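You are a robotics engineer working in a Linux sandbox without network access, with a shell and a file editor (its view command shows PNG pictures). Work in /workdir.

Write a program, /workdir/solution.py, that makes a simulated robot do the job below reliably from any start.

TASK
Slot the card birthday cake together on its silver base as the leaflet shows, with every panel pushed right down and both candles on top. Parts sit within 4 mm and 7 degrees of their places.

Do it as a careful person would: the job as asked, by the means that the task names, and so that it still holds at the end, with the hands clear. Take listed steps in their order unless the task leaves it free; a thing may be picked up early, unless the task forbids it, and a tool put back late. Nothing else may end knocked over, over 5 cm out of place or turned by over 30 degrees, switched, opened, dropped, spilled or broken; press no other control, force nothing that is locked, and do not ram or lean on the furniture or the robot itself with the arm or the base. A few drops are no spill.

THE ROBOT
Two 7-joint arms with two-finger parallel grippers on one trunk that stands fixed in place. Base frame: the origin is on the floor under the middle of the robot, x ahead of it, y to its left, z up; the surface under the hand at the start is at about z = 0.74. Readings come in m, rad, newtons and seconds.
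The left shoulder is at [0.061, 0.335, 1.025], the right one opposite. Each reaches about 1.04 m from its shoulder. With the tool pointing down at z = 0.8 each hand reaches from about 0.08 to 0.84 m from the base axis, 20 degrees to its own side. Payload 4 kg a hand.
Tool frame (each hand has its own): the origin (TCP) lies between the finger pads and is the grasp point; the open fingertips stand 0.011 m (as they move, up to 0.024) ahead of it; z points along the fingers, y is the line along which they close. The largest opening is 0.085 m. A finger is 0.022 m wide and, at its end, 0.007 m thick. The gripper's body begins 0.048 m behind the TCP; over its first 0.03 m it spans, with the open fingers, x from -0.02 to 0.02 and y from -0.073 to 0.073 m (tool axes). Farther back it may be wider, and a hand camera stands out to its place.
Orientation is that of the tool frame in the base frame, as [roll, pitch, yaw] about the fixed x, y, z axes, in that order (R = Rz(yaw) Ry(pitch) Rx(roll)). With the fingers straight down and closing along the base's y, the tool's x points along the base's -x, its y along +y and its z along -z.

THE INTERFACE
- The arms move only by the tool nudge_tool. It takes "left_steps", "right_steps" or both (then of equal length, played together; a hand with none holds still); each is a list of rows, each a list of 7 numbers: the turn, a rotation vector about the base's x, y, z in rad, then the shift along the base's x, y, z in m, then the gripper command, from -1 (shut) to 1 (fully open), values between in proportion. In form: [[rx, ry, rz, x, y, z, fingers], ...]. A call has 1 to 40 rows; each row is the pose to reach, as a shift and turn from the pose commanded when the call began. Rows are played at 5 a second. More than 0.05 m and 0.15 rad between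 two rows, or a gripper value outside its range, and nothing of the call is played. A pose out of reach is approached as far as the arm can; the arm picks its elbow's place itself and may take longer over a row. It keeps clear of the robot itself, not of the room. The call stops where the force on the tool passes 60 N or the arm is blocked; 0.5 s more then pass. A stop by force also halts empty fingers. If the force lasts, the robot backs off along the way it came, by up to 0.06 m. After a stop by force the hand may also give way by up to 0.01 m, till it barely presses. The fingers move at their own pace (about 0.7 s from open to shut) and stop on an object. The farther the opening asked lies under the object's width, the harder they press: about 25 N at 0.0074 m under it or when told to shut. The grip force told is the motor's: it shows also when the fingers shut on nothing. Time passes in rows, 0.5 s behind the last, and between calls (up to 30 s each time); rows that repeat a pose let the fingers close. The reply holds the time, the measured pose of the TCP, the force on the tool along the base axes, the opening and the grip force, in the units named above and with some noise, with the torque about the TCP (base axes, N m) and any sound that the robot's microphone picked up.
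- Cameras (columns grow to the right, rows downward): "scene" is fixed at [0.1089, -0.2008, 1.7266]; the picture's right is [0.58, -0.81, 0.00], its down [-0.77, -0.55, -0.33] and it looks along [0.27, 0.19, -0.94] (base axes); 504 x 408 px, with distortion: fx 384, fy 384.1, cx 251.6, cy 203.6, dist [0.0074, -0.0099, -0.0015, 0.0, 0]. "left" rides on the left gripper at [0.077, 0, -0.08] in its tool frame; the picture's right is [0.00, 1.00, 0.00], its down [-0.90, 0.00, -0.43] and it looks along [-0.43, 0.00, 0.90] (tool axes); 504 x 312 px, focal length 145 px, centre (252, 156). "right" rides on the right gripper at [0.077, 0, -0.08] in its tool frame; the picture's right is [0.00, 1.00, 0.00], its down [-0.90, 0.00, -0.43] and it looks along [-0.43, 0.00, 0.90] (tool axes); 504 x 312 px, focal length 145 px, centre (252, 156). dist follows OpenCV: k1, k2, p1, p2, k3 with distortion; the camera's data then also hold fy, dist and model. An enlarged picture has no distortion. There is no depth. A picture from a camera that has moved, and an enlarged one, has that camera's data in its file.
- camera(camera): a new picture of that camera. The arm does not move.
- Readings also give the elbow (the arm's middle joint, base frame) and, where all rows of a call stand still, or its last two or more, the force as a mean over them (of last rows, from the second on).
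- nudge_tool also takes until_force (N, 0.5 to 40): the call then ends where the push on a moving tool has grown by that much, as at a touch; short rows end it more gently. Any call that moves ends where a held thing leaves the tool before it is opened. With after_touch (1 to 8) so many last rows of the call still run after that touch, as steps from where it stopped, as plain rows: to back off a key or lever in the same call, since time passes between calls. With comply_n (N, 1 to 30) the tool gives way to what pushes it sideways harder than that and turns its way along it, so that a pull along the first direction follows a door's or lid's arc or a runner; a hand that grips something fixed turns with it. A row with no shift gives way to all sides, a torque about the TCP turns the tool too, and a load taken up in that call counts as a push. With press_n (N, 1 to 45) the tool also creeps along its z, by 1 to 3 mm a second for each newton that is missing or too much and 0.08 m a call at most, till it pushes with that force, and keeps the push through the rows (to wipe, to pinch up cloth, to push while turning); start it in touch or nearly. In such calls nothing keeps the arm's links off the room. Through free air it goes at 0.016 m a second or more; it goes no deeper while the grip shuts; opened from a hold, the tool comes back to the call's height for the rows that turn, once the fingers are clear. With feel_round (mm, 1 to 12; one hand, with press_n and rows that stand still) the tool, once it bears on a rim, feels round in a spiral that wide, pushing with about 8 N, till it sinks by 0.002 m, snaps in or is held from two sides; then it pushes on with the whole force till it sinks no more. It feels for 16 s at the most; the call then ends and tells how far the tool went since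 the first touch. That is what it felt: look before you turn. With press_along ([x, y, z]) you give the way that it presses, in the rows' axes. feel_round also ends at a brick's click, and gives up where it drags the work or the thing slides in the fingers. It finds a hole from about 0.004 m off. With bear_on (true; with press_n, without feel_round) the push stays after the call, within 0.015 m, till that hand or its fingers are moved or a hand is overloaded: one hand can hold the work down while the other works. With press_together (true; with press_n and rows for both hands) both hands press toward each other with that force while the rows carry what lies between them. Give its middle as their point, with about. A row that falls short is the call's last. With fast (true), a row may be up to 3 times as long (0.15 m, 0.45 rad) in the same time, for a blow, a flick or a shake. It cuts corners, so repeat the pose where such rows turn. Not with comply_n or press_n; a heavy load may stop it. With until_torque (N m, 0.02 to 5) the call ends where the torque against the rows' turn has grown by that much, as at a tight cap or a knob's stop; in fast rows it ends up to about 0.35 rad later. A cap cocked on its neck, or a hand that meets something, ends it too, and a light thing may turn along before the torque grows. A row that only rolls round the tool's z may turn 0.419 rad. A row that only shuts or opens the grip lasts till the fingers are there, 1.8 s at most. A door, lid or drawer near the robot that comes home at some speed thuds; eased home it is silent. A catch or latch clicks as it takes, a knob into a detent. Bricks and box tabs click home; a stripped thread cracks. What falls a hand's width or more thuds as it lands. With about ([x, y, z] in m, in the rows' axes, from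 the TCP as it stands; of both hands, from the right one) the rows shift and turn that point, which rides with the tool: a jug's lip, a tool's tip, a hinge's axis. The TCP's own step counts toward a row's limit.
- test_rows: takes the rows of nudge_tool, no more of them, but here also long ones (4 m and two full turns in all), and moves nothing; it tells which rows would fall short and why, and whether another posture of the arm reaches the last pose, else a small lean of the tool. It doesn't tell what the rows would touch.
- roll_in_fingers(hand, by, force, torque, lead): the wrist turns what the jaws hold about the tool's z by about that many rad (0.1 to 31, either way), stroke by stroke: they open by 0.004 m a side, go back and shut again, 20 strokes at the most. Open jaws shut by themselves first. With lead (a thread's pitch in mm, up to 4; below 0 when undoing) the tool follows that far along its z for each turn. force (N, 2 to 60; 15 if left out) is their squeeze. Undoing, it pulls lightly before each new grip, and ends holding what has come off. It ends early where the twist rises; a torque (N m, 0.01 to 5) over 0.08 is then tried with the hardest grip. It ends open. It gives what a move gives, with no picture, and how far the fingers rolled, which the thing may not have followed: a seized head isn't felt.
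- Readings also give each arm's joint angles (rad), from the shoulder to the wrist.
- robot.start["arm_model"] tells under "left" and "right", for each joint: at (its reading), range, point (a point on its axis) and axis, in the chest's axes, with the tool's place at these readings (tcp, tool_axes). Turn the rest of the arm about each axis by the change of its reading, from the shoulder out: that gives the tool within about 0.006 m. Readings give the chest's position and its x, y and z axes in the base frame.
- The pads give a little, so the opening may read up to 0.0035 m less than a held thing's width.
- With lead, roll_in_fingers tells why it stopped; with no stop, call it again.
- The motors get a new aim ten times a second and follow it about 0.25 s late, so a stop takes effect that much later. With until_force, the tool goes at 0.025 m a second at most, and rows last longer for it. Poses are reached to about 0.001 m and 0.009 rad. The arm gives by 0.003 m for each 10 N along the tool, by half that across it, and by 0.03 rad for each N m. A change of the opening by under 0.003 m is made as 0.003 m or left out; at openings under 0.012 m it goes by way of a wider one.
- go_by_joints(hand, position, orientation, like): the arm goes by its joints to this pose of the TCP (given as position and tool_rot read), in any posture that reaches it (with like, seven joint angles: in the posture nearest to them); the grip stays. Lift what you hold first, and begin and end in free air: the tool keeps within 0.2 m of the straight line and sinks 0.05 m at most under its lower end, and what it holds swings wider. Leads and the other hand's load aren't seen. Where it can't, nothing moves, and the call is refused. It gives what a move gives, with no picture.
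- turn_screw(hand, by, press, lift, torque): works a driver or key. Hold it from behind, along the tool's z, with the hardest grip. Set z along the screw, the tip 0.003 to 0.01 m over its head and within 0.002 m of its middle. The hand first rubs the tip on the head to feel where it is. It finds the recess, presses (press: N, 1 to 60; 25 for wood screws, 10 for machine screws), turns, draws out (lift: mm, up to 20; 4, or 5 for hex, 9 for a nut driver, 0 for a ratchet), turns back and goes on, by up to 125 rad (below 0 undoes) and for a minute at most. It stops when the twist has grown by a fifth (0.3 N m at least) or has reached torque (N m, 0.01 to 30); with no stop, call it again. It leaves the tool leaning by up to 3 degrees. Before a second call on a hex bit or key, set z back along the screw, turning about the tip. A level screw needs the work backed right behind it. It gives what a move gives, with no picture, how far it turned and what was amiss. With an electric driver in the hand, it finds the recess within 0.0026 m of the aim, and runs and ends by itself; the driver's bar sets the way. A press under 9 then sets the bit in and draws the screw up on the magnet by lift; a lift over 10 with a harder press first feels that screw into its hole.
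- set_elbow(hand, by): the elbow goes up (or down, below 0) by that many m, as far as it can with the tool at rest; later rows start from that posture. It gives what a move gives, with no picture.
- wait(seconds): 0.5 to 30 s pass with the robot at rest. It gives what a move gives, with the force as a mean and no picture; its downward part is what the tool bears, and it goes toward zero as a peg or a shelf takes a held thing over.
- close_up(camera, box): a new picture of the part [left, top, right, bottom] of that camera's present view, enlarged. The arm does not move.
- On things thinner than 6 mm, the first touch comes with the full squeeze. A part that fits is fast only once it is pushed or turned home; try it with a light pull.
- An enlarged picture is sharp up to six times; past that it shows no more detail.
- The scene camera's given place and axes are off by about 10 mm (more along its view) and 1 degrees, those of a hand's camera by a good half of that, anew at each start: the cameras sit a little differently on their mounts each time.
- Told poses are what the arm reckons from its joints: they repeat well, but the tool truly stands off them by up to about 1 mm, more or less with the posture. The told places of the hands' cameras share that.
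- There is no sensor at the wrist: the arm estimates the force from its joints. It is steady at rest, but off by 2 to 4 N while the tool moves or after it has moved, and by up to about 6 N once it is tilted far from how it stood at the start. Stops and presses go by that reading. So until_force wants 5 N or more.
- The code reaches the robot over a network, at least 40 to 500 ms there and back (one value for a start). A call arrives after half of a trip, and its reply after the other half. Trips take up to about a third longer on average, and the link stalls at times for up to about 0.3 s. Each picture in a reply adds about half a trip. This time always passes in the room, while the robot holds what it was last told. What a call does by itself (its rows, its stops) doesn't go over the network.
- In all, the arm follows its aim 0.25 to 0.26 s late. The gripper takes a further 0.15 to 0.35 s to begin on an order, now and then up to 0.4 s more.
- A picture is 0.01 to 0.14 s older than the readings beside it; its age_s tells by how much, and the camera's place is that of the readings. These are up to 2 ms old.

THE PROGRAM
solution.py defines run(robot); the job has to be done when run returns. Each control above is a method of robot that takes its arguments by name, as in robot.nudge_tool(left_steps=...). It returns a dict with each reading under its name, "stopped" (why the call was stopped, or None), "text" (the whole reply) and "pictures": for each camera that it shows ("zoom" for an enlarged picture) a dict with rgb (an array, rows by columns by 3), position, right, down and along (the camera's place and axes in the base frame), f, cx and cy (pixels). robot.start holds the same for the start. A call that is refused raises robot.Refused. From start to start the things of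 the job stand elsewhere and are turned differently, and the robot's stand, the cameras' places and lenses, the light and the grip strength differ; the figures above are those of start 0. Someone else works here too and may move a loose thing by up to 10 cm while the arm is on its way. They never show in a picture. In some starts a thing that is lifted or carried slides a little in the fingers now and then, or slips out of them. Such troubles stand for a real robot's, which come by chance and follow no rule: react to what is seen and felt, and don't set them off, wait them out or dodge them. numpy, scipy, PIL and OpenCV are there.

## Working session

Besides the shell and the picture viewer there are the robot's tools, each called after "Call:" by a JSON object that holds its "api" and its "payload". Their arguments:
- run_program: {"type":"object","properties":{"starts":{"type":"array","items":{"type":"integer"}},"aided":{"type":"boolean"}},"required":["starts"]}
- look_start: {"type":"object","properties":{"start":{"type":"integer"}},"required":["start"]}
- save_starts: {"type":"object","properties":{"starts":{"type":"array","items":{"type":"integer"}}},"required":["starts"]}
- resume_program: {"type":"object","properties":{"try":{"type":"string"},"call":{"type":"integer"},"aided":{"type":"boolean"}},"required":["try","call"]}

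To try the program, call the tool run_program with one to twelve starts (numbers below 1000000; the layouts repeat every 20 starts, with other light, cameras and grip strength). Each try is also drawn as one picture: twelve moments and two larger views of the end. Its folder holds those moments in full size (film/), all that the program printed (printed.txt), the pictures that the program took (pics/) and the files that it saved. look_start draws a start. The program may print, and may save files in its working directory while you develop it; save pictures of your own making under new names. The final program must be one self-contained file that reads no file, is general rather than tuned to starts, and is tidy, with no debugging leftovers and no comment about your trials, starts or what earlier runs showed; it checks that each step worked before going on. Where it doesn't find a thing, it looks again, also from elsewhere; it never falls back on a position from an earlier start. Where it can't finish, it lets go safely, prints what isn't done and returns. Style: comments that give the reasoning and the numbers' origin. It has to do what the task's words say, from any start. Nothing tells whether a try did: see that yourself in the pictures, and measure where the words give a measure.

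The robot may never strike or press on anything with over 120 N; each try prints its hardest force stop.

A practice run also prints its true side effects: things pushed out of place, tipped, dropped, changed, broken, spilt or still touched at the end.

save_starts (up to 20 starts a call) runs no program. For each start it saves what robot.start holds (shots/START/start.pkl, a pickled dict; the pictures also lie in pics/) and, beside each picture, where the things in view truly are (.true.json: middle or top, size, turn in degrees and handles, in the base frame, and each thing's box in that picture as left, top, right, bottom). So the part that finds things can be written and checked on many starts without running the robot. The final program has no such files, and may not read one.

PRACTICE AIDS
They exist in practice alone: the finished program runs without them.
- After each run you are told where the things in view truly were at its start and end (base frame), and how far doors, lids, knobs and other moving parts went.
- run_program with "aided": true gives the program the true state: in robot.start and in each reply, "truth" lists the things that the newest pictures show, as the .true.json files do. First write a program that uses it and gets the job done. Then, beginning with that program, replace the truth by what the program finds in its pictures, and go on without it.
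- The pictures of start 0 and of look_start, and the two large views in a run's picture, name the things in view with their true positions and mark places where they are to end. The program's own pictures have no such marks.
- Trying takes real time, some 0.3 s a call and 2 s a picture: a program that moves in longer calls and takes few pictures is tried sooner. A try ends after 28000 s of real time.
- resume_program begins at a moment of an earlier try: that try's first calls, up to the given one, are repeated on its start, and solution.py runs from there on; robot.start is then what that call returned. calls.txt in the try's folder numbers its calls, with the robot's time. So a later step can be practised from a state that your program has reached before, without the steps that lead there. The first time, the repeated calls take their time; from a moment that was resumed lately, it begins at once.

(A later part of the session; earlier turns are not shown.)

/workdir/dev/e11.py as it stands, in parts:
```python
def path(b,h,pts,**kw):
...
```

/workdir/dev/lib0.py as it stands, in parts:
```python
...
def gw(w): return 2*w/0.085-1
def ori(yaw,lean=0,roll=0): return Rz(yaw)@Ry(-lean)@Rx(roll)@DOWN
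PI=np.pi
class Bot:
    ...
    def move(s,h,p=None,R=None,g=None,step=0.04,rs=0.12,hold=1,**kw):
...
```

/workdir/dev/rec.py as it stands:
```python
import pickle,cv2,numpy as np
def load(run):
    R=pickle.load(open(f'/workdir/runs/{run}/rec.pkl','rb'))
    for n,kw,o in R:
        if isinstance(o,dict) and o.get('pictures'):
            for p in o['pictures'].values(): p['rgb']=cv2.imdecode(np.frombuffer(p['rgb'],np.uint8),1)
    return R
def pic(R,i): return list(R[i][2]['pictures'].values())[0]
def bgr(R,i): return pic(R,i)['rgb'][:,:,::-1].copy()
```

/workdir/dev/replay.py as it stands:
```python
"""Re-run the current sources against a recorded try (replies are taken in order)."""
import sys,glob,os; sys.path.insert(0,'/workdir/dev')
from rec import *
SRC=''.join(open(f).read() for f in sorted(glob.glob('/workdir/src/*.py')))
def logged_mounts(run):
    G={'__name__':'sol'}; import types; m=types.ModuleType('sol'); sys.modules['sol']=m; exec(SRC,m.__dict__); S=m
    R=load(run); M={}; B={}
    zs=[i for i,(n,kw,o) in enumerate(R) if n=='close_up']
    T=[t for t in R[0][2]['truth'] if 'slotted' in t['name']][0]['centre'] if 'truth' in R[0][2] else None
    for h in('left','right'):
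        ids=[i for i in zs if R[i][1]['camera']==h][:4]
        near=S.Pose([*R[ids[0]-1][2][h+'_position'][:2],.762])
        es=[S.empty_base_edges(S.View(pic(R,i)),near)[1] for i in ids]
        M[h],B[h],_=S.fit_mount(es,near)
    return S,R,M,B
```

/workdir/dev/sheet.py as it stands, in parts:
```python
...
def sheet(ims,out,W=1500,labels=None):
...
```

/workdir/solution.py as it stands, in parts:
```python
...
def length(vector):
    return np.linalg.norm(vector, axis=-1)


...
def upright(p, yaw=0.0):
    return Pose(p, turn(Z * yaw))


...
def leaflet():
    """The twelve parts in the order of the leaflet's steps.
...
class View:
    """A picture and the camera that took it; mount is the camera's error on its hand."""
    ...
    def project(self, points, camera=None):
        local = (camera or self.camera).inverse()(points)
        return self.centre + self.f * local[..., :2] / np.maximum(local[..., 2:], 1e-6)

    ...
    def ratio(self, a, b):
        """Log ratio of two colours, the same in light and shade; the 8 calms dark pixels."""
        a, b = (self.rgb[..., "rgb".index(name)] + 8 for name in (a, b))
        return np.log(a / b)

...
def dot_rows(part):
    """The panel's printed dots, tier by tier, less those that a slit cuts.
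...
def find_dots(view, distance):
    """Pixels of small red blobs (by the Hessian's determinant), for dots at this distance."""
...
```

Call:
{"api": "run_program", "payload": {"starts": [24,25,34,27,11,2,28,30], "aided": true}}

```text
start 24: the program ran to its end; ended at 470 s after 289 calls; force stops 0; side effects: none; picture: runs/014_start24/film.png
truly, at the start (base frame, m): low pink card panel middle [0.278, 0.355, 0.771], turned -90.0 degrees; medium pink card panel middle [0.447, 0.355, 0.785], turned -90.0 degrees; tall pink card panel middle [0.503, 0.355, 0.798], turned -90.0 degrees; medium pink card panel middle [0.391, 0.355, 0.785], turned -90.0 degrees; low pink card panel middle [0.334, 0.355, 0.771], turned -90.0 degrees; low cream card panel middle [0.334, -0.225, 0.767], turned -90.0 degrees; medium cream card panel middle [0.39, -0.225, 0.781], turned -90.0 degrees; tall cream card panel middle [0.502, -0.225, 0.794], turned -90.0 degrees; medium cream card panel middle [0.446, -0.225, 0.781], turned -90.0 degrees; low cream card panel middle [0.278, -0.225, 0.767], turned -90.0 degrees; card candle middle [0.275, 0.105, 0.777], turned -90.0 degrees; card candle middle [0.275, 0.025, 0.777], turned -90.0 degrees; birthday cake leaflet middle [0.684, 0.133, 0.873], turned -90.0 degrees; slotted silver base middle [0.415, 0.065, 0.756], turned -90.0 degrees; blue project board middle [0.39, 0.065, 0.751], turned -90.0 degrees
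truly, at the end (base frame, m): low pink card panel middle [0.357, 0.063, 0.774], turned -90.0 degrees; medium pink card panel middle [0.445, 0.064, 0.788], turned -90.0 degrees; tall pink card panel middle [0.415, 0.063, 0.802], turned -90.0 degrees; medium pink card panel middle [0.385, 0.063, 0.788], turned -90.0 degrees; low pink card panel middle [0.473, 0.064, 0.774], turned -90.0 degrees; low cream card panel middle [0.415, 0.121, 0.779], turned 0.0 degrees; medium cream card panel middle [0.415, 0.033, 0.793], turned 0.0 degrees; tall cream card panel middle [0.415, 0.063, 0.806], turned 0.0 degrees; medium cream card panel middle [0.415, 0.093, 0.793], turned 0.0 degrees; low cream card panel middle [0.415, 0.005, 0.779], turned 0.0 degrees; card candle middle [0.416, 0.048, 0.862], turned -179.0 degrees; card candle middle [0.416, 0.078, 0.862], turned -180.0 degrees; birthday cake leaflet middle [0.684, 0.133, 0.873], turned -90.0 degrees; slotted silver base middle [0.415, 0.063, 0.756], turned -90.0 degrees; blue project board middle [0.39, 0.065, 0.751], turned -90.0 degrees
The cake is built.

start 25: the program ran to its end; ended at 279 s after 177 calls; force stops 0; side effects: none; picture: runs/014_start25/film.png
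truly, at the start (base frame, m): low pink card panel middle [0.278, 0.255, 0.771], turned -90.0 degrees; medium pink card panel middle [0.447, 0.255, 0.785], turned -90.0 degrees; tall pink card panel middle [0.503, 0.255, 0.798], turned -90.0 degrees; medium pink card panel middle [0.391, 0.255, 0.785], turned -90.0 degrees; low pink card panel middle [0.334, 0.255, 0.771], turned -90.0 degrees; low cream card panel middle [0.334, -0.325, 0.767], turned -90.0 degrees; medium cream card panel middle [0.39, -0.325, 0.781], turned -90.0 degrees; tall cream card panel middle [0.502, -0.325, 0.794], turned -90.0 degrees; medium cream card panel middle [0.446, -0.325, 0.781], turned -90.0 degrees; low cream card panel middle [0.278, -0.325, 0.767], turned -90.0 degrees; card candle middle [0.275, 0.005, 0.777], turned -90.0 degrees; card candle middle [0.275, -0.075, 0.777], turned -90.0 degrees; birthday cake leaflet middle [0.688, 0.094, 0.873], turned -94.0 degrees; slotted silver base middle [0.415, -0.035, 0.756], turned -90.0 degrees; blue project board middle [0.39, -0.035, 0.751], turned -90.0 degrees
truly, at the end (base frame, m): low pink card panel middle [0.358, -0.032, 0.774], turned -90.0 degrees; medium pink card panel middle [0.446, -0.033, 0.788], turned -91.0 degrees; tall pink card panel middle [0.416, -0.032, 0.801], turned -90.0 degrees; medium pink card panel middle [0.386, -0.032, 0.788], turned -91.0 degrees; low pink card panel middle [0.474, -0.033, 0.774], turned -90.0 degrees; low cream card panel middle [0.334, -0.325, 0.767], turned -90.0 degrees; medium cream card panel middle [0.39, -0.325, 0.781], turned -90.0 degrees; tall cream card panel middle [0.502, -0.325, 0.794], turned -90.0 degrees; medium cream card panel middle [0.446, -0.325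, 0.781], turned -90.0 degrees; low cream card panel middle [0.278, -0.325, 0.767], turned -90.0 degrees; card candle middle [0.275, 0.005, 0.777], turned -90.0 degrees; card candle middle [0.275, -0.075, 0.777], turned -90.0 degrees; blue project board middle [0.39, -0.035, 0.751], turned -90.0 degrees; slotted silver base middle [0.416, -0.032, 0.756], turned -90.0 degrees; birthday cake leaflet middle [0.688, 0.094, 0.873], turned -94.0 degrees
Stopped: it was not found standing on the board.
Not done: tall cream panel, medium cream panel, medium cream panel, low cream panel, low cream panel, candle, candle

start 34: the program ran to its end; ended at 495 s after 296 calls; force stops 0; side effects: none; picture: runs/014_start34/film.png
truly, at the start (base frame, m): low pink card panel middle [0.278, 0.305, 0.771], turned -90.0 degrees; medium pink card panel middle [0.447, 0.305, 0.785], turned -90.0 degrees; tall pink card panel middle [0.503, 0.305, 0.798], turned -90.0 degrees; medium pink card panel middle [0.391, 0.305, 0.785], turned -90.0 degrees; low pink card panel middle [0.334, 0.305, 0.771], turned -90.0 degrees; low cream card panel middle [0.334, -0.275, 0.767], turned -90.0 degrees; medium cream card panel middle [0.39, -0.275, 0.781], turned -90.0 degrees; tall cream card panel middle [0.502, -0.275, 0.794], turned -90.0 degrees; medium cream card panel middle [0.446, -0.275, 0.781], turned -90.0 degrees; low cream card panel middle [0.278, -0.275, 0.767], turned -90.0 degrees; card candle middle [0.275, 0.055, 0.777], turned -90.0 degrees; card candle middle [0.275, -0.025, 0.777], turned -90.0 degrees; birthday cake leaflet middle [0.705, 0.075, 0.873], turned -83.0 degrees; slotted silver base middle [0.415, 0.015, 0.756], turned -90.0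 degrees; blue project board middle [0.39, 0.015, 0.751], turned -90.0 degrees
truly, at the end (base frame, m): low pink card panel middle [0.359, 0.019, 0.774], turned -91.0 degrees; medium pink card panel middle [0.447, 0.017, 0.788], turned -91.0 degrees; tall pink card panel middle [0.417, 0.017, 0.802], turned -91.0 degrees; medium pink card panel middle [0.387, 0.018, 0.788], turned -91.0 degrees; low pink card panel middle [0.475, 0.017, 0.774], turned -91.0 degrees; low cream card panel middle [0.417, 0.076, 0.779], turned -1.0 degrees; medium cream card panel middle [0.416, -0.012, 0.793], turned -1.0 degrees; tall cream card panel middle [0.417, 0.018, 0.806], turned -1.0 degrees; medium cream card panel middle [0.417, 0.048, 0.793], turned -1.0 degrees; low cream card panel middle [0.416, -0.04, 0.779], turned -1.0 degrees; card candle middle [0.421, 0.032, 0.862], turned 180.0 degrees; card candle middle [0.418, 0.002, 0.862], turned -180.0 degrees; slotted silver base middle [0.416, 0.017, 0.756], turned -91.0 degrees; blue project board middle [0.39, 0.015, 0.751], turned -90.0 degrees; birthday cake leaflet middle [0.705, 0.075, 0.873], turned -83.0 degrees
The cake is built.

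start 27: the program ran to its end; ended at 506 s after 320 calls; force stops 0; side effects: none; picture: runs/014_start27/film.png
truly, at the start (base frame, m): low pink card panel middle [0.428, 0.305, 0.771], turned -90.0 degrees; medium pink card panel middle [0.597, 0.305, 0.785], turned -90.0 degrees; tall pink card panel middle [0.653, 0.305, 0.798], turned -90.0 degrees; medium pink card panel middle [0.541, 0.305, 0.785], turned -90.0 degrees; low pink card panel middle [0.484, 0.305, 0.771], turned -90.0 degrees; low cream card panel middle [0.484, -0.275, 0.767], turned -90.0 degrees; medium cream card panel middle [0.54, -0.275, 0.781], turned -90.0 degrees; tall cream card panel middle [0.652, -0.275, 0.794], turned -90.0 degrees; medium cream card panel middle [0.596, -0.275, 0.781], turned -90.0 degrees; low cream card panel middle [0.428, -0.275, 0.767], turned -90.0 degrees; card candle middle [0.425, 0.055, 0.777], turned -90.0 degrees; card candle middle [0.425, -0.025, 0.777], turned -90.0 degrees; slotted silver base middle [0.565, 0.015, 0.756], turned -90.0 degrees; blue project board middle [0.54, 0.015, 0.751], turned -90.0 degrees; birthday cake leaflet middle [0.851, -0.047, 0.873], turned -95.0 degrees
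truly, at the end (base frame, m): low pink card panel middle [0.507, 0.014, 0.774], turned -90.0 degrees; medium pink card panel middle [0.595, 0.015, 0.788], turned -90.0 degrees; tall pink card panel middle [0.565, 0.015, 0.801], turned -90.0 degrees; medium pink card panel middle [0.535, 0.014, 0.788], turned -90.0 degrees; low pink card panel middle [0.623, 0.015, 0.774], turned -90.0 degrees; low cream card panel middle [0.565, 0.073, 0.779], turned 0.0 degrees; medium cream card panel middle [0.565, -0.015, 0.793], turned 0.0 degrees; tall cream card panel middle [0.565, 0.015, 0.806], turned 0.0 degrees; medium cream card panel middle [0.565, 0.045, 0.793], turned 0.0 degrees; low cream card panel middle [0.565, -0.044, 0.779], turned 0.0 degrees; card candle middle [0.565, -0.001, 0.862], turned -180.0 degrees; card candle middle [0.565, 0.03, 0.862], turned -179.0 degrees; slotted silver base middle [0.565, 0.015, 0.756], turned -90.0 degrees; blue project board middle [0.54, 0.015, 0.751], turned -90.0 degrees; birthday cake leaflet middle [0.851, -0.047, 0.873], turned -95.0 degrees
The cake is built.

start 11: the program ran to its end; ended at 340 s after 177 calls; force stops 0; side effects: none; picture: runs/014_start11/film.png
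truly, at the start (base frame, m): low pink card panel middle [0.328, 0.205, 0.771], turned -90.0 degrees; medium pink card panel middle [0.497, 0.205, 0.785], turned -90.0 degrees; tall pink card panel middle [0.553, 0.205, 0.798], turned -90.0 degrees; medium pink card panel middle [0.441, 0.205, 0.785], turned -90.0 degrees; low pink card panel middle [0.384, 0.205, 0.771], turned -90.0 degrees; low cream card panel middle [0.384, -0.375, 0.767], turned -90.0 degrees; medium cream card panel middle [0.44, -0.375, 0.781], turned -90.0 degrees; tall cream card panel middle [0.552, -0.375, 0.794], turned -90.0 degrees; medium cream card panel middle [0.496, -0.375, 0.781], turned -90.0 degrees; low cream card panel middle [0.328, -0.375, 0.767], turned -90.0 degrees; card candle middle [0.325, -0.045, 0.777], turned -90.0 degrees; card candle middle [0.325, -0.125, 0.777], turned -90.0 degrees; slotted silver base middle [0.465, -0.085, 0.756], turned -90.0 degrees; blue project board middle [0.44, -0.085, 0.751], turned -90.0 degrees; birthday cake leaflet middle [0.765, -0.023, 0.873], turned -76.0 degrees
truly, at the end (base frame, m): low pink card panel middle [0.404, -0.082, 0.774], turned -89.0 degrees; medium pink card panel middle [0.492, -0.081, 0.788], turned -89.0 degrees; tall pink card panel middle [0.462, -0.081, 0.801], turned -89.0 degrees; medium pink card panel middle [0.432, -0.081, 0.788], turned -89.0 degrees; low pink card panel middle [0.52, -0.081, 0.774], turned -90.0 degrees; low cream card panel middle [0.384, -0.375, 0.767], turned -90.0 degrees; medium cream card panel middle [0.44, -0.375, 0.781], turned -90.0 degrees; tall cream card panel middle [0.552, -0.375, 0.794], turned -90.0 degrees; medium cream card panel middle [0.496, -0.375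, 0.781], turned -90.0 degrees; low cream card panel middle [0.328, -0.375, 0.767], turned -90.0 degrees; card candle middle [0.325, -0.045, 0.777], turned -90.0 degrees; card candle middle [0.325, -0.125, 0.777], turned -90.0 degrees; blue project board middle [0.44, -0.085, 0.751], turned -90.0 degrees; slotted silver base middle [0.462, -0.082, 0.756], turned -90.0 degrees; birthday cake leaflet middle [0.765, -0.023, 0.873], turned -76.0 degrees
Stopped: it was not found standing on the board.
Not done: tall cream panel, medium cream panel, medium cream panel, low cream panel, low cream panel, candle, candle

start 2: the program ran to its end; ended at 235 s after 128 calls; force stops 0; side effects: none; picture: runs/014_start2/film.png
truly, at the start (base frame, m): low pink card panel middle [0.328, 0.305, 0.771], turned -90.0 degrees; medium pink card panel middle [0.497, 0.305, 0.785], turned -90.0 degrees; tall pink card panel middle [0.553, 0.305, 0.798], turned -90.0 degrees; medium pink card panel middle [0.441, 0.305, 0.785], turned -90.0 degrees; low pink card panel middle [0.384, 0.305, 0.771], turned -90.0 degrees; low cream card panel middle [0.384, -0.275, 0.767], turned -90.0 degrees; medium cream card panel middle [0.44, -0.275, 0.781], turned -90.0 degrees; tall cream card panel middle [0.552, -0.275, 0.794], turned -90.0 degrees; medium cream card panel middle [0.496, -0.275, 0.781], turned -90.0 degrees; low cream card panel middle [0.328, -0.275, 0.767], turned -90.0 degrees; card candle middle [0.325, 0.055, 0.777], turned -90.0 degrees; card candle middle [0.325, -0.025, 0.777], turned -90.0 degrees; slotted silver base middle [0.465, 0.015, 0.756], turned -90.0 degrees; blue project board middle [0.44, 0.015, 0.751], turned -90.0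 degrees; birthday cake leaflet middle [0.751, -0.096, 0.873], turned -83.0 degrees
truly, at the end (base frame, m): low pink card panel middle [0.328, 0.305, 0.771], turned -90.0 degrees; medium pink card panel middle [0.496, 0.012, 0.788], turned -90.0 degrees; tall pink card panel middle [0.466, 0.012, 0.801], turned -91.0 degrees; medium pink card panel middle [0.481, 0.133, 0.759], turned -137.0 degrees; low pink card panel middle [0.384, 0.305, 0.771], turned -90.0 degrees; low cream card panel middle [0.384, -0.275, 0.767], turned -90.0 degrees; medium cream card panel middle [0.44, -0.275, 0.781], turned -90.0 degrees; tall cream card panel middle [0.552, -0.275, 0.794], turned -90.0 degrees; medium cream card panel middle [0.496, -0.275, 0.781], turned -90.0 degrees; low cream card panel middle [0.328, -0.275, 0.767], turned -90.0 degrees; card candle middle [0.325, 0.055, 0.777], turned -90.0 degrees; card candle middle [0.325, -0.025, 0.777], turned -90.0 degrees; blue project board middle [0.44, 0.015, 0.751], turned -90.0 degrees; slotted silver base middle [0.466, 0.013, 0.756], turned -91.0 degrees; birthday cake leaflet middle [0.751, -0.096, 0.873], turned -83.0 degrees
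Stopped: it was not found standing on the board.
Not done: medium pink panel, low pink panel, low pink panel, tall cream panel, medium cream panel, medium cream panel, low cream panel, low cream panel, candle, candle

start 28: the program ran to its end; ended at 543 s after 309 calls; force stops 0; side effects: none; picture: runs/014_start28/film.png
truly, at the start (base frame, m): low pink card panel middle [0.428, 0.305, 0.771], turned -90.0 degrees; medium pink card panel middle [0.597, 0.305, 0.785], turned -90.0 degrees; tall pink card panel middle [0.653, 0.305, 0.798], turned -90.0 degrees; medium pink card panel middle [0.541, 0.305, 0.785], turned -90.0 degrees; low pink card panel middle [0.484, 0.305, 0.771], turned -90.0 degrees; low cream card panel middle [0.484, -0.275, 0.767], turned -90.0 degrees; medium cream card panel middle [0.54, -0.275, 0.781], turned -90.0 degrees; tall cream card panel middle [0.652, -0.275, 0.794], turned -90.0 degrees; medium cream card panel middle [0.596, -0.275, 0.781], turned -90.0 degrees; low cream card panel middle [0.428, -0.275, 0.767], turned -90.0 degrees; card candle middle [0.425, 0.055, 0.777], turned -90.0 degrees; card candle middle [0.425, -0.025, 0.777], turned -90.0 degrees; slotted silver base middle [0.565, 0.015, 0.756], turned -90.0 degrees; blue project board middle [0.54, 0.015, 0.751], turned -90.0 degrees
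truly, at the end (base frame, m): low pink card panel middle [0.506, 0.016, 0.774], turned -91.0 degrees; medium pink card panel middle [0.594, 0.015, 0.788], turned -91.0 degrees; tall pink card panel middle [0.564, 0.016, 0.801], turned -91.0 degrees; medium pink card panel middle [0.534, 0.016, 0.788], turned -91.0 degrees; low pink card panel middle [0.622, 0.014, 0.774], turned -91.0 degrees; low cream card panel middle [0.565, 0.073, 0.779], turned -1.0 degrees; medium cream card panel middle [0.564, -0.015, 0.793], turned -1.0 degrees; tall cream card panel middle [0.564, 0.015, 0.806], turned -1.0 degrees; medium cream card panel middle [0.565, 0.045, 0.793], turned -1.0 degrees; low cream card panel middle [0.563, -0.042, 0.779], turned -1.0 degrees; card candle middle [0.561, 0.001, 0.862], turned 179.0 degrees; card candle middle [0.564, 0.031, 0.862], turned 179.0 degrees; slotted silver base middle [0.564, 0.016, 0.756], turned -91.0 degrees; blue project board middle [0.54, 0.015, 0.751], turned -90.0 degrees; birthday cake leaflet middle [0.817, 0.012, 0.873], turned -90.0 degrees
The cake is built.

start 30: the program ran to its end; ended at 301 s after 149 calls; force stops 0; side effects: none; picture: runs/014_start30/film.png
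truly, at the start (base frame, m): low pink card panel middle [0.428, 0.255, 0.771], turned -90.0 degrees; medium pink card panel middle [0.597, 0.255, 0.785], turned -90.0 degrees; tall pink card panel middle [0.653, 0.255, 0.798], turned -90.0 degrees; medium pink card panel middle [0.541, 0.255, 0.785], turned -90.0 degrees; low pink card panel middle [0.484, 0.255, 0.771], turned -90.0 degrees; low cream card panel middle [0.484, -0.325, 0.767], turned -90.0 degrees; medium cream card panel middle [0.54, -0.325, 0.781], turned -90.0 degrees; tall cream card panel middle [0.652, -0.325, 0.794], turned -90.0 degrees; medium cream card panel middle [0.596, -0.325, 0.781], turned -90.0 degrees; low cream card panel middle [0.428, -0.325, 0.767], turned -90.0 degrees; card candle middle [0.425, 0.005, 0.777], turned -90.0 degrees; card candle middle [0.425, -0.075, 0.777], turned -90.0 degrees; slotted silver base middle [0.565, -0.035, 0.756], turned -90.0 degrees; blue project board middle [0.54, -0.035, 0.751], turned -90.0 degrees
truly, at the end (base frame, m): low pink card panel middle [0.469, 0.199, 0.76], turned -99.0 degrees; medium pink card panel middle [0.594, -0.03, 0.788], turned -90.0 degrees; tall pink card panel middle [0.564, -0.03, 0.801], turned -90.0 degrees; medium pink card panel middle [0.534, -0.03, 0.788], turned -90.0 degrees; low pink card panel middle [0.622, -0.03, 0.774], turned -90.0 degrees; low cream card panel middle [0.484, -0.325, 0.767], turned -90.0 degrees; medium cream card panel middle [0.54, -0.325, 0.781], turned -90.0 degrees; tall cream card panel middle [0.652, -0.325, 0.794], turned -90.0 degrees; medium cream card panel middle [0.596, -0.325, 0.781], turned -90.0 degrees; low cream card panel middle [0.428, -0.325, 0.767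], turned -90.0 degrees; card candle middle [0.425, 0.005, 0.777], turned -90.0 degrees; card candle middle [0.425, -0.075, 0.777], turned -90.0 degrees; slotted silver base middle [0.564, -0.03, 0.756], turned -90.0 degrees; blue project board middle [0.54, -0.035, 0.751], turned -90.0 degrees; birthday cake leaflet middle [0.859, -0.118, 0.873], turned -78.0 degrees
Stopped: it was not found standing on the board.
Not done: low pink panel, tall cream panel, medium cream panel, medium cream panel, low cream panel, low cream panel, candle, candle
```

```bash
cd /workdir && python dev/summ.py 014
```

```text
== 014_start2 t=234 pink panel, low pink panel, low pink panel, tall cream panel, medium cream panel, medium cream panel, low cream panel, low cream panel, candle, candle
   taps 2:3.0 8:-0.1 | relbow-By -0.35 q4max 2.03
     98.8 #51 press_down tall pink panel -1.1 
    183.3 STOP #96 stopped in row 11 (left hand): the held thing left the tool; the commanded pose is now the measured one
    183.3 TEXT #96 heard: thud
    183.3 TROUBLE #96 it slipped out of the fingers
    191.5 #100 match_standing None 
    195.3 #102 match_standing None 
    198.0 #104 match_standing None 
    208.8 #111 match_standing None 
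    212.5 #113 match_standing None 
    215.3 #115 match_standing None 
    225.7 #122 match_standing None 
    229.5 #124 match_standing None 
    232.2 #126 match_standing None 
    234.5 TROUBLE #128 it was not found standing on the board
== 014_start11 t=339  not found standing on the board. | Not done: tall cream panel, medium cream panel, medium cream panel, low cream panel, low cream panel, candle, candle
   taps 1:0.1 2:0.5 1:0.2 1:0.1 1:0.8 | relbow-By -0.29 q4max 2.33
    284.0 #139 match_standing None 
    286.9 #141 match_standing None 
    289.9 #143 match_standing None 
    292.9 #145 match_standing None 
    295.9 #147 match_standing None 
    305.4 #154 match_standing None 
    308.4 #156 match_standing None 
    311.4 #158 match_standing None 
    314.3 #160 match_standing None 
    317.3 #162 match_standing None 
    327.6 #169 match_standing None 
    330.5 #171 match_standing None 
    333.5 #173 match_standing None 
    336.2 #175 match_standing None 
    339.1 #177 match_standing None 
    339.1 TROUBLE #177 it was not found standing on the board
== 014_start24 t=469 The cake is built.
   taps 1:2.2 2:-0.2 3:-0.2 1:-0.2 1:0.3 1:0.6 1:0.7 1:1.0 1:1.1 1:0.8 3:1.2 1:1.0 | relbow-By -0.41 q4max 2.43
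     82.4 #49 press_down tall pink panel -0.0 
    106.6 #60 match_held from guess [-0.4, -0.2, -6.9] tilt -0.1 err [-0.6, 0.8, -0.6] tyaw -180.0 ttilt 0 
    186.1 #108 match_held from guess [-0.1, 0.2, -5.7] tilt 0.0 err [-0.7, 1.0, -0.4] tyaw 180.0 ttilt 0 
== 014_start25 t=278  not found standing on the board. | Not done: tall cream panel, medium cream panel, medium cream panel, low cream panel, low cream panel, candle, candle
   taps 1:0.1 1:-0.1 1:0.0 1:0.3 1:-0.1 | relbow-By -0.34 q4max 2.44
    235.2 #137 match_standing None 
    237.3 #139 match_standing None 
    239.5 #141 match_standing None 
    241.7 #143 match_standing None 
    243.9 #145 match_standing None 
    250.8 #152 match_standing None 
    253.0 #154 match_standing None 
    255.2 #156 match_standing None 
    257.3 #158 match_standing None 
    259.6 #160 match_standing None 
    264.6 #164 match_standing None 
    270.3 #169 match_standing None 
    272.5 #171 match_standing None 
    274.6 #173 match_standing None 
    276.6 #175 match_standing None 
    278.8 #177 match_standing None 
    278.8 TROUBLE #177 it was not found standing on the board
== 014_start27 t=506 The cake is built.
   taps 5:0.3 10:inf 1:0.4 4:0.1 3:0.1 1:0.5 1:-0.6 1:-0.6 1:-0.6 1:-0.1 1:-0.5 1:-1.0 1:-1.0 | relbow-By -0.37 q4max 2.11
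     69.4 #38 track_base moved [2.1, 1.05] yaw 0.25 err [2.4, 0.6, 0.2] tyaw -90.0 ttilt 0 
    115.1 #67 track_base moved [0.44, -0.26] yaw 0.30 err [2.4, 0.7, 0.2] tyaw -90.0 ttilt 0 
    144.3 #91 match_held from guess [0.1, -2.1, 0.3] tilt -0.1 err [0.6, -0.5, 1.0] tyaw 180.0 ttilt 0 
    147.5 #93 track_base moved [0.63, 0.02] yaw 0.25 err [2.7, 0.4, 0.2] tyaw -90.0 ttilt 0 
    225.9 #141 track_base moved [0.79, -0.22] yaw 0.52 err [2.1, 0.7, 0.2] tyaw -90.0 ttilt 0 
    263.8 #164 match_held from guess [-0.7, -2.1, 0.1] tilt -0.1 err [-0.2, -1.3, 0.9] tyaw -180.0 ttilt 0 
    400.0 #248 match_held from guess [1.3, 0.8, -0.0] tilt -0.0 err [2.3, 1.2, -0.4] tyaw 0.0 ttilt 0 
    430.6 #268 match_held from guess [1.2, 0.3, -0.3] tilt -0.1 err [2.1, 0.4, -0.2] tyaw 0.0 ttilt 0 
    461.6 #288 match_held from guess [2.9, 0.0, -0.5] tilt 0.3 err [1.4, 0.3, -0.2] tyaw -180.0 ttilt 0 
    490.2 #308 match_held from guess [2.6, 0.0, -0.5] tilt -0.1 err [1.4, 0.4, -0.5] tyaw -180.0 ttilt 0 
== 014_start28 t=543 The cake is built.
   taps 1:0.1 1:0.3 1:0.1 1:2.3 1:0.0 1:-0.8 1:2.0 1:-0.8 1:-1.2 1:-0.9 4:-1.3 7:-0.7 | relbow-By -0.37 q4max 2.10
    144.8 STOP #76 stopped in row 4 (left hand): the held thing left the tool; the commanded pose is now the measured one
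    144.8 TROUBLE #76 it slipped out of the fingers
    167.0 #87 match_held from guess [-0.3, -1.0, 0.1] tilt -0.1 err [-1.2, -2.3, 1.6] tyaw 180.0 ttilt 0 
    225.4 #121 press_down low pink panel -1.2 
    256.5 #136 track_base moved [-0.1, -0.5] yaw -0.72 err [0.3, -2.2, 1.1] tyaw -90.0 ttilt 0 
    348.5 #188 press_down medium cream panel -2.1 
== 014_start30 t=299 ing on the board. | Not done: low pink panel, tall cream panel, medium cream panel, medium cream panel, low cream panel, low cream panel, candle, candle
   taps 1:0.1 1:-0.1 1:-0.8 1:-0.4 | relbow-By -0.33 q4max 2.09
    199.5 STOP #97 stopped in row 4 (left hand): the held thing left the tool; the commanded pose is now the measured one
    199.5 TROUBLE #97 it slipped out of the fingers
    265.1 STOP #128 stopped in row 8 (left hand): the held thing left the tool; the commanded pose is now the measured one
    265.1 TEXT #128 heard: thud
    265.1 TROUBLE #128 it slipped out of the fingers
    274.6 #133 match_standing None 
    286.9 #140 match_standing None 
    297.0 #147 match_standing None 
    299.7 TROUBLE #149 it was not found standing on the board
== 014_start34 t=494 The cake is built.
   taps 10:-0.1 1:-0.1 1:0.1 1:-0.3 1:0.0 1:-0.1 1:-0.1 1:-0.3 1:0.1 1:-0.1 2:-0.6 1:-0.6 | relbow-By -0.37 q4max 2.44
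```

```bash
cd /workdir && python - <<'E'
import sys; sys.path.insert(0,'dev')
from rec import *; from sheet import sheet
ims=[];lab=[]
for run,ids in (('014_start2',range(92,99)),('014_start30',range(94,99)),('014_start30',range(124,130)),('014_start28',range(73,78))):
    R=load(run)
    for i in ids:
        n,kw,o=R[i]
        if 'left_position' in o:
            T=min([t for t in o['truth'] if 'pink' in t['name']],key=lambda t:np.linalg.norm(np.array(t['centre'])-o['left_position']))
            print(run,i,o['clock'],len(kw.get('left_steps',[])),o['left_position'],o['left_width'],o['left_grasp_force'],T['name'],T['centre'],T['yaw'],T['tilt'],o['stopped'])
for run,ids in (('014_start2',[98,100]),('014_start30',[131,133]),('014_start25',[133,135]),('014_start11',[135,137])):
    R=load(run)
    for i in ids:
        while 'pictures' not in R[i][2] or not R[i][2]['pictures'] or R[i][0]!='close_up': i+=1
        ims.append(bgr(R,i)); lab.append(f'{run} {i}')
sheet(ims,'view/a.png',W=1512,labels=lab)
E
grep survey runs/014_start25/log.txt | tail -n 7 | cut -c1-200
```

```text
014_start2 92 175.3 14 [0.441, 0.3046, 0.8582] 0.0224 0.1 medium pink card panel [0.441, 0.305, 0.785] -90.0 1 None
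014_start2 93 177.5 7 [0.4413, 0.3039, 0.8333] 0.0224 0.1 medium pink card panel [0.441, 0.305, 0.785] -90.0 1 None
014_start2 94 178.9 1 [0.441, 0.3038, 0.8336] 0.0024 26.2 medium pink card panel [0.441, 0.305, 0.785] -90.0 1 None
014_start2 95 180.5 4 [0.4416, 0.3046, 0.8533] 0.0024 25.7 medium pink card panel [0.442, 0.306, 0.805] -90.0 0 None
014_start2 96 183.3 15 [0.4569, 0.1072, 0.9555] 0.0 23.4 tall pink card panel [0.466, 0.012, 0.801] -91.0 0 stopped in row 11 (left hand): the held thing left the tool; the commanded pose is now the measured one
014_start2 97 186.9 0 [0.4654, 0.3035, 1.0624] 0.0 23.5 low pink card panel [0.384, 0.305, 0.771] -90.0 0 None
014_start30 94 193.7 16 [0.484, 0.2563, 0.8309] 0.0216 0.1 low pink card panel [0.484, 0.255, 0.771] -90.0 0 None
014_start30 95 196.0 7 [0.4831, 0.2555, 0.8052] 0.0216 0.0 low pink card panel [0.484, 0.255, 0.771] -90.0 0 None
014_start30 96 197.6 1 [0.4843, 0.2557, 0.8055] 0.0024 15.9 low pink card panel [0.484, 0.255, 0.772] -90.0 0 None
014_start30 97 199.5 4 [0.4836, 0.2555, 0.8252] 0.0 16.9 low pink card panel [0.483, 0.255, 0.771] -90.0 3 stopped in row 4 (left hand): the held thing left the tool; the commanded pose is now the measured one
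014_start30 98 201.1 4 [0.4834, 0.2556, 0.9626] 0.0 17.1 low pink card panel [0.483, 0.255, 0.771] -90.0 3 None
014_start30 124 257.6 16 [0.4273, 0.2564, 0.8305] 0.022 0.0 low pink card panel [0.428, 0.255, 0.771] -90.0 0 None
014_start30 125 259.6 6 [0.4276, 0.2559, 0.8056] 0.0216 0.1 low pink card panel [0.428, 0.255, 0.771] -90.0 0 None
014_start30 126 261.3 1 [0.428, 0.2558, 0.8058] 0.0024 16.0 low pink card panel [0.428, 0.255, 0.772] -90.0 0 None
014_start30 127 262.9 4 [0.4283, 0.2563, 0.8253] 0.0024 15.6 low pink card panel [0.428, 0.256, 0.791] -90.0 0 None
014_start30 128 265.1 15 [0.4774, 0.1512, 0.928] 0.0 17.4 low pink card panel [0.469, 0.199, 0.76] -99.0 90 stopped in row 8 (left hand): the held thing left the tool; the commanded pose is now the measured one
014_start30 129 266.3 2 [0.4773, 0.152, 0.963] 0.0 17.1 low pink card panel [0.469, 0.199, 0.76] -99.0 90 None
014_start28 73 139.4 14 [0.5407, 0.3039, 0.86] 0.022 0.1 medium pink card panel [0.541, 0.305, 0.785] -90.0 1 None
014_start28 74 141.6 7 [0.5414, 0.3037, 0.8336] 0.0217 0.0 medium pink card panel [0.541, 0.305, 0.785] -90.0 1 None
014_start28 75 143.0 1 [0.5412, 0.3037, 0.8335] 0.0025 28.7 medium pink card panel [0.54, 0.305, 0.786] -90.0 1 None
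014_start28 76 144.8 4 [0.5415, 0.3033, 0.8541] 0.0 26.9 medium pink card panel [0.541, 0.305, 0.785] -90.0 2 stopped in row 4 (left hand): the held thing left the tool; the commanded pose is now the measured one
014_start28 77 146.2 4 [0.5414, 0.3036, 0.9637] 0.0 27.5 medium pink card panel [0.541, 0.305, 0.785] -90.0 2 None
 192.1 #112 survey low pink panel [([-138.0, 289.0], -90)] 
 229.3 #133 survey tall cream panel [] 
 232.8 #135 survey tall cream panel [([84.0, -291.0], -90), ([32.0, -291.0], -90), ([-21.0, -291.0], -90), ([-70.0, -292.0], -90), ([-122.0, -292.0], -89)] 
 245.4 #147 survey tall cream panel [] 
 248.3 #150 survey tall cream panel [([82.0, -292.0], -90), ([28.0, -292.0], -90), ([-23.0, -292.0], -90), ([-74.0, -292.0], -90), ([-126.0, -292.0], -89)] 
 261.1 #162 survey tall cream panel [([-121.0, 289.0], -91)] 
 267.7 #167 survey tall cream panel [([87.0, -292.0], -90), ([34.0, -292.0], -90), ([-20.0, -292.0], -90), ([-67.0, -292.0], -89), ([-119.0, -292.0], -90)] 
```

View /workdir/view/a.png

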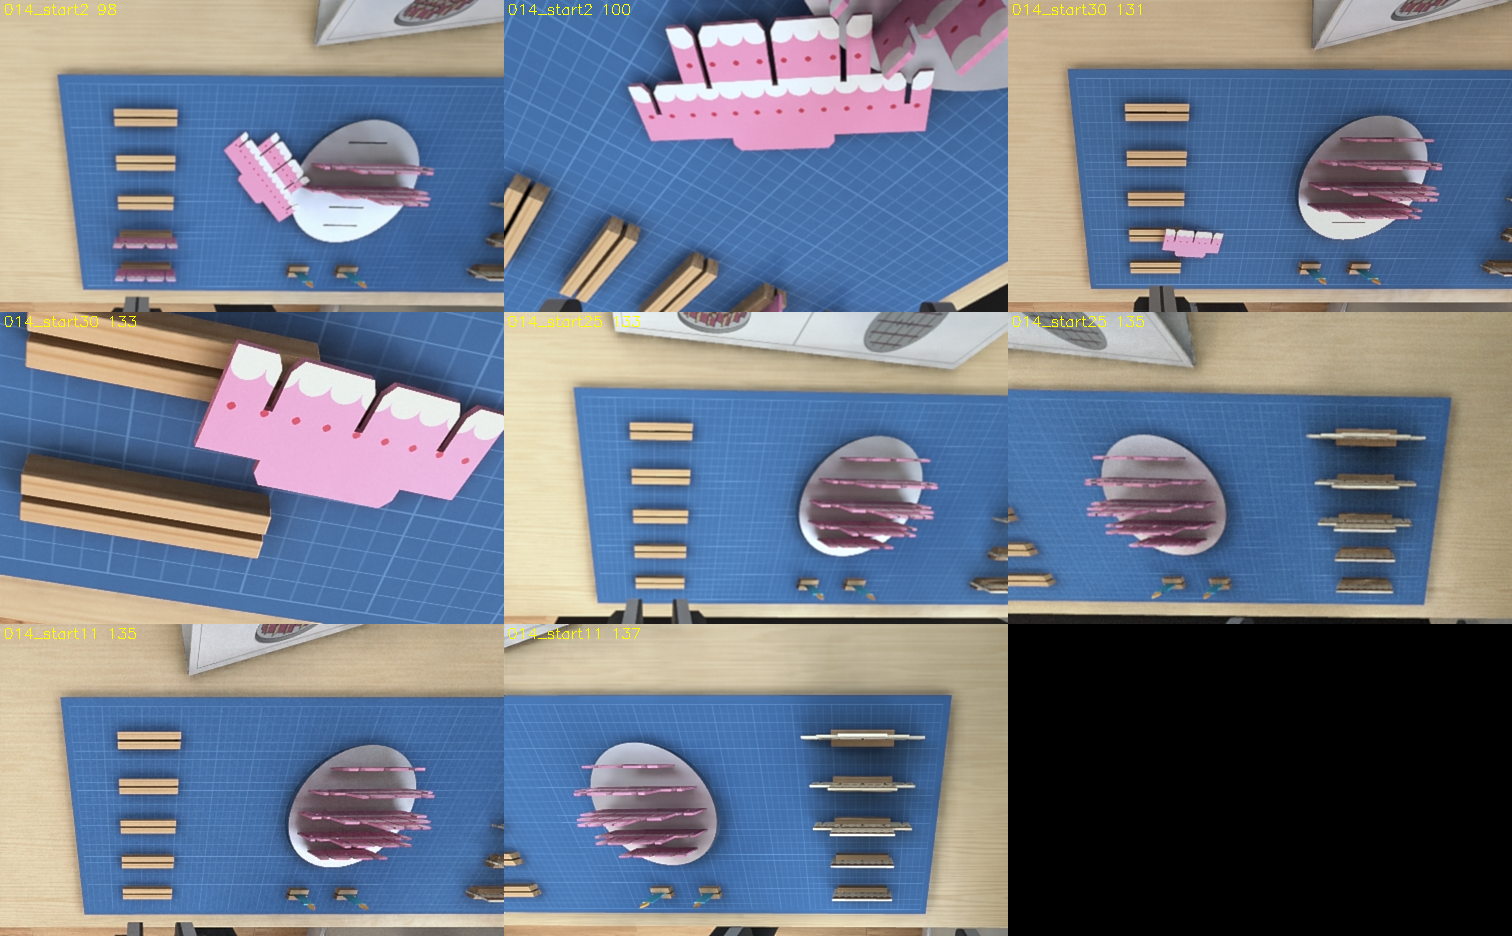

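```bash
cd /workdir && cat > dev/t7.py <<'E'
import sys; sys.path.insert(0,'dev')
from replay import *; from sheet import sheet
ims=[]
for run,i in (('014_start25',137),('014_start11',139),('014_start24',None)):
    S,R,M,B=logged_mounts(run)
    if i is None: i=[int(l.split('#')[1].split()[0]) for l in open(f'runs/{run}/log.txt') if 'match_standing' in l][5]
    part=S.leaflet()[5]; v=S.View(pic(R,i),M['right'])
    c=[t['centre'] for t in R[i-1][2]['truth'] if 'tall cream' in t['name']][0]
    g=S.upright([c[0],c[1],.75],S.QUARTER); model=np.vstack(S.dot_rows(part))
    d=S.length(g(model.mean(0))-v.camera.p); px=S.find_dots(v,d); print(len(px),0.55*S.DOT_RADIUS*v.f/d)
    im=cv2.resize(bgr(R,i),None,fx=2,fy=2,interpolation=cv2.INTER_CUBIC)
    for u in px: cv2.circle(im,tuple(np.round(u*2+.5).astype(int)),7,(0,255,0),1)
    for u in v.project(g(model)+[.001,0,0]): cv2.circle(im,tuple(np.round(u*2+.5).astype(int)),11,(255,0,0),1)
    ims.append(im[:450]); ims.append(np.dstack([cv2.resize(np.clip(v.ratio('r','g')*255,0,255).astype(np.uint8),None,fx=1,fy=1)]*3))
sheet(ims,'view/a.png',W=1512)
E
python dev/t7.py
cat > dev/e12.py <<'E'
def run(robot):
    b=Bot(robot); b.v=False
    T=lambda: b.last['truth']
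    c=np.array([t['centre'] for t in T() if t['name'].startswith('tall pink')][0])
    p=np.array([c[0],c[1],1.0])
    o=robot.go_by_joints(hand='left',position=p.tolist(),orientation=Rot.from_matrix(ori(PI/2)).as_euler('xyz').tolist(),like=[0,0.3,0,1.6,0,1.3,1.57]); b.last=o; b.p['left']=p; b.R['left']=ori(PI/2)
    f=open('log.txt','w')
    def rel():
        t=[t for t in T() if t['name'].startswith('tall pink')]
        return (np.round((np.array(t[0]['centre'])-b.last['left_position'])*1e3).tolist(),t[0]['tilt']) if t else None
    def mv(tag,p=None,**k):
        o=b.move('left',p,**k); r=rel()
        print(o['clock'],tag,r,o['left_width'],o['left_grasp_force'],o['stopped'],file=f,flush=True)
        return o['left_width']>0.001
    for cycle in range(14):
        c=np.array([t['centre'] for t in T() if t['name'].startswith('tall pink')][0])
        if [t['tilt'] for t in T() if t['name'].startswith('tall pink')][0]>10 or abs(c[2]-.798)>.004: print('fell',file=f); return
        g=np.r_[c[:2],0.847-0.034+0.024]
        mv('over',g+[0,0,.06],g=gw(0.022)); mv('down',g); mv('shut',g=-1,hold=0)
        ok=True
        for tag,d in [('lift',[0,0,.02]),('up',[0,0,.11]),('out',[0,-.15,.11]),('stay',[0,-.15,.11]),('back',[0,0,.11]),('low',[0,0,.03])]:
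            ok=mv(tag,g+d,hold=5 if tag=='stay' else 1,step=0.01 if tag=='lift' else .045)
            if not ok: break
        if ok:
            t=np.array([t['centre'] for t in T() if t['name'].startswith('tall pink')][0])
            mv('put',np.array(b.last['left_position'])+c-t+[0,0,.001],step=0.008)
        mv('open',g=gw(0.022),hold=0); mv('clear',g+[0,0,.06])
E
cat dev/lib0.py dev/e12.py > solution.py
```

```text
40 1.4313852424404911
63 1.4665551304165312
58 1.4886809581680798
```

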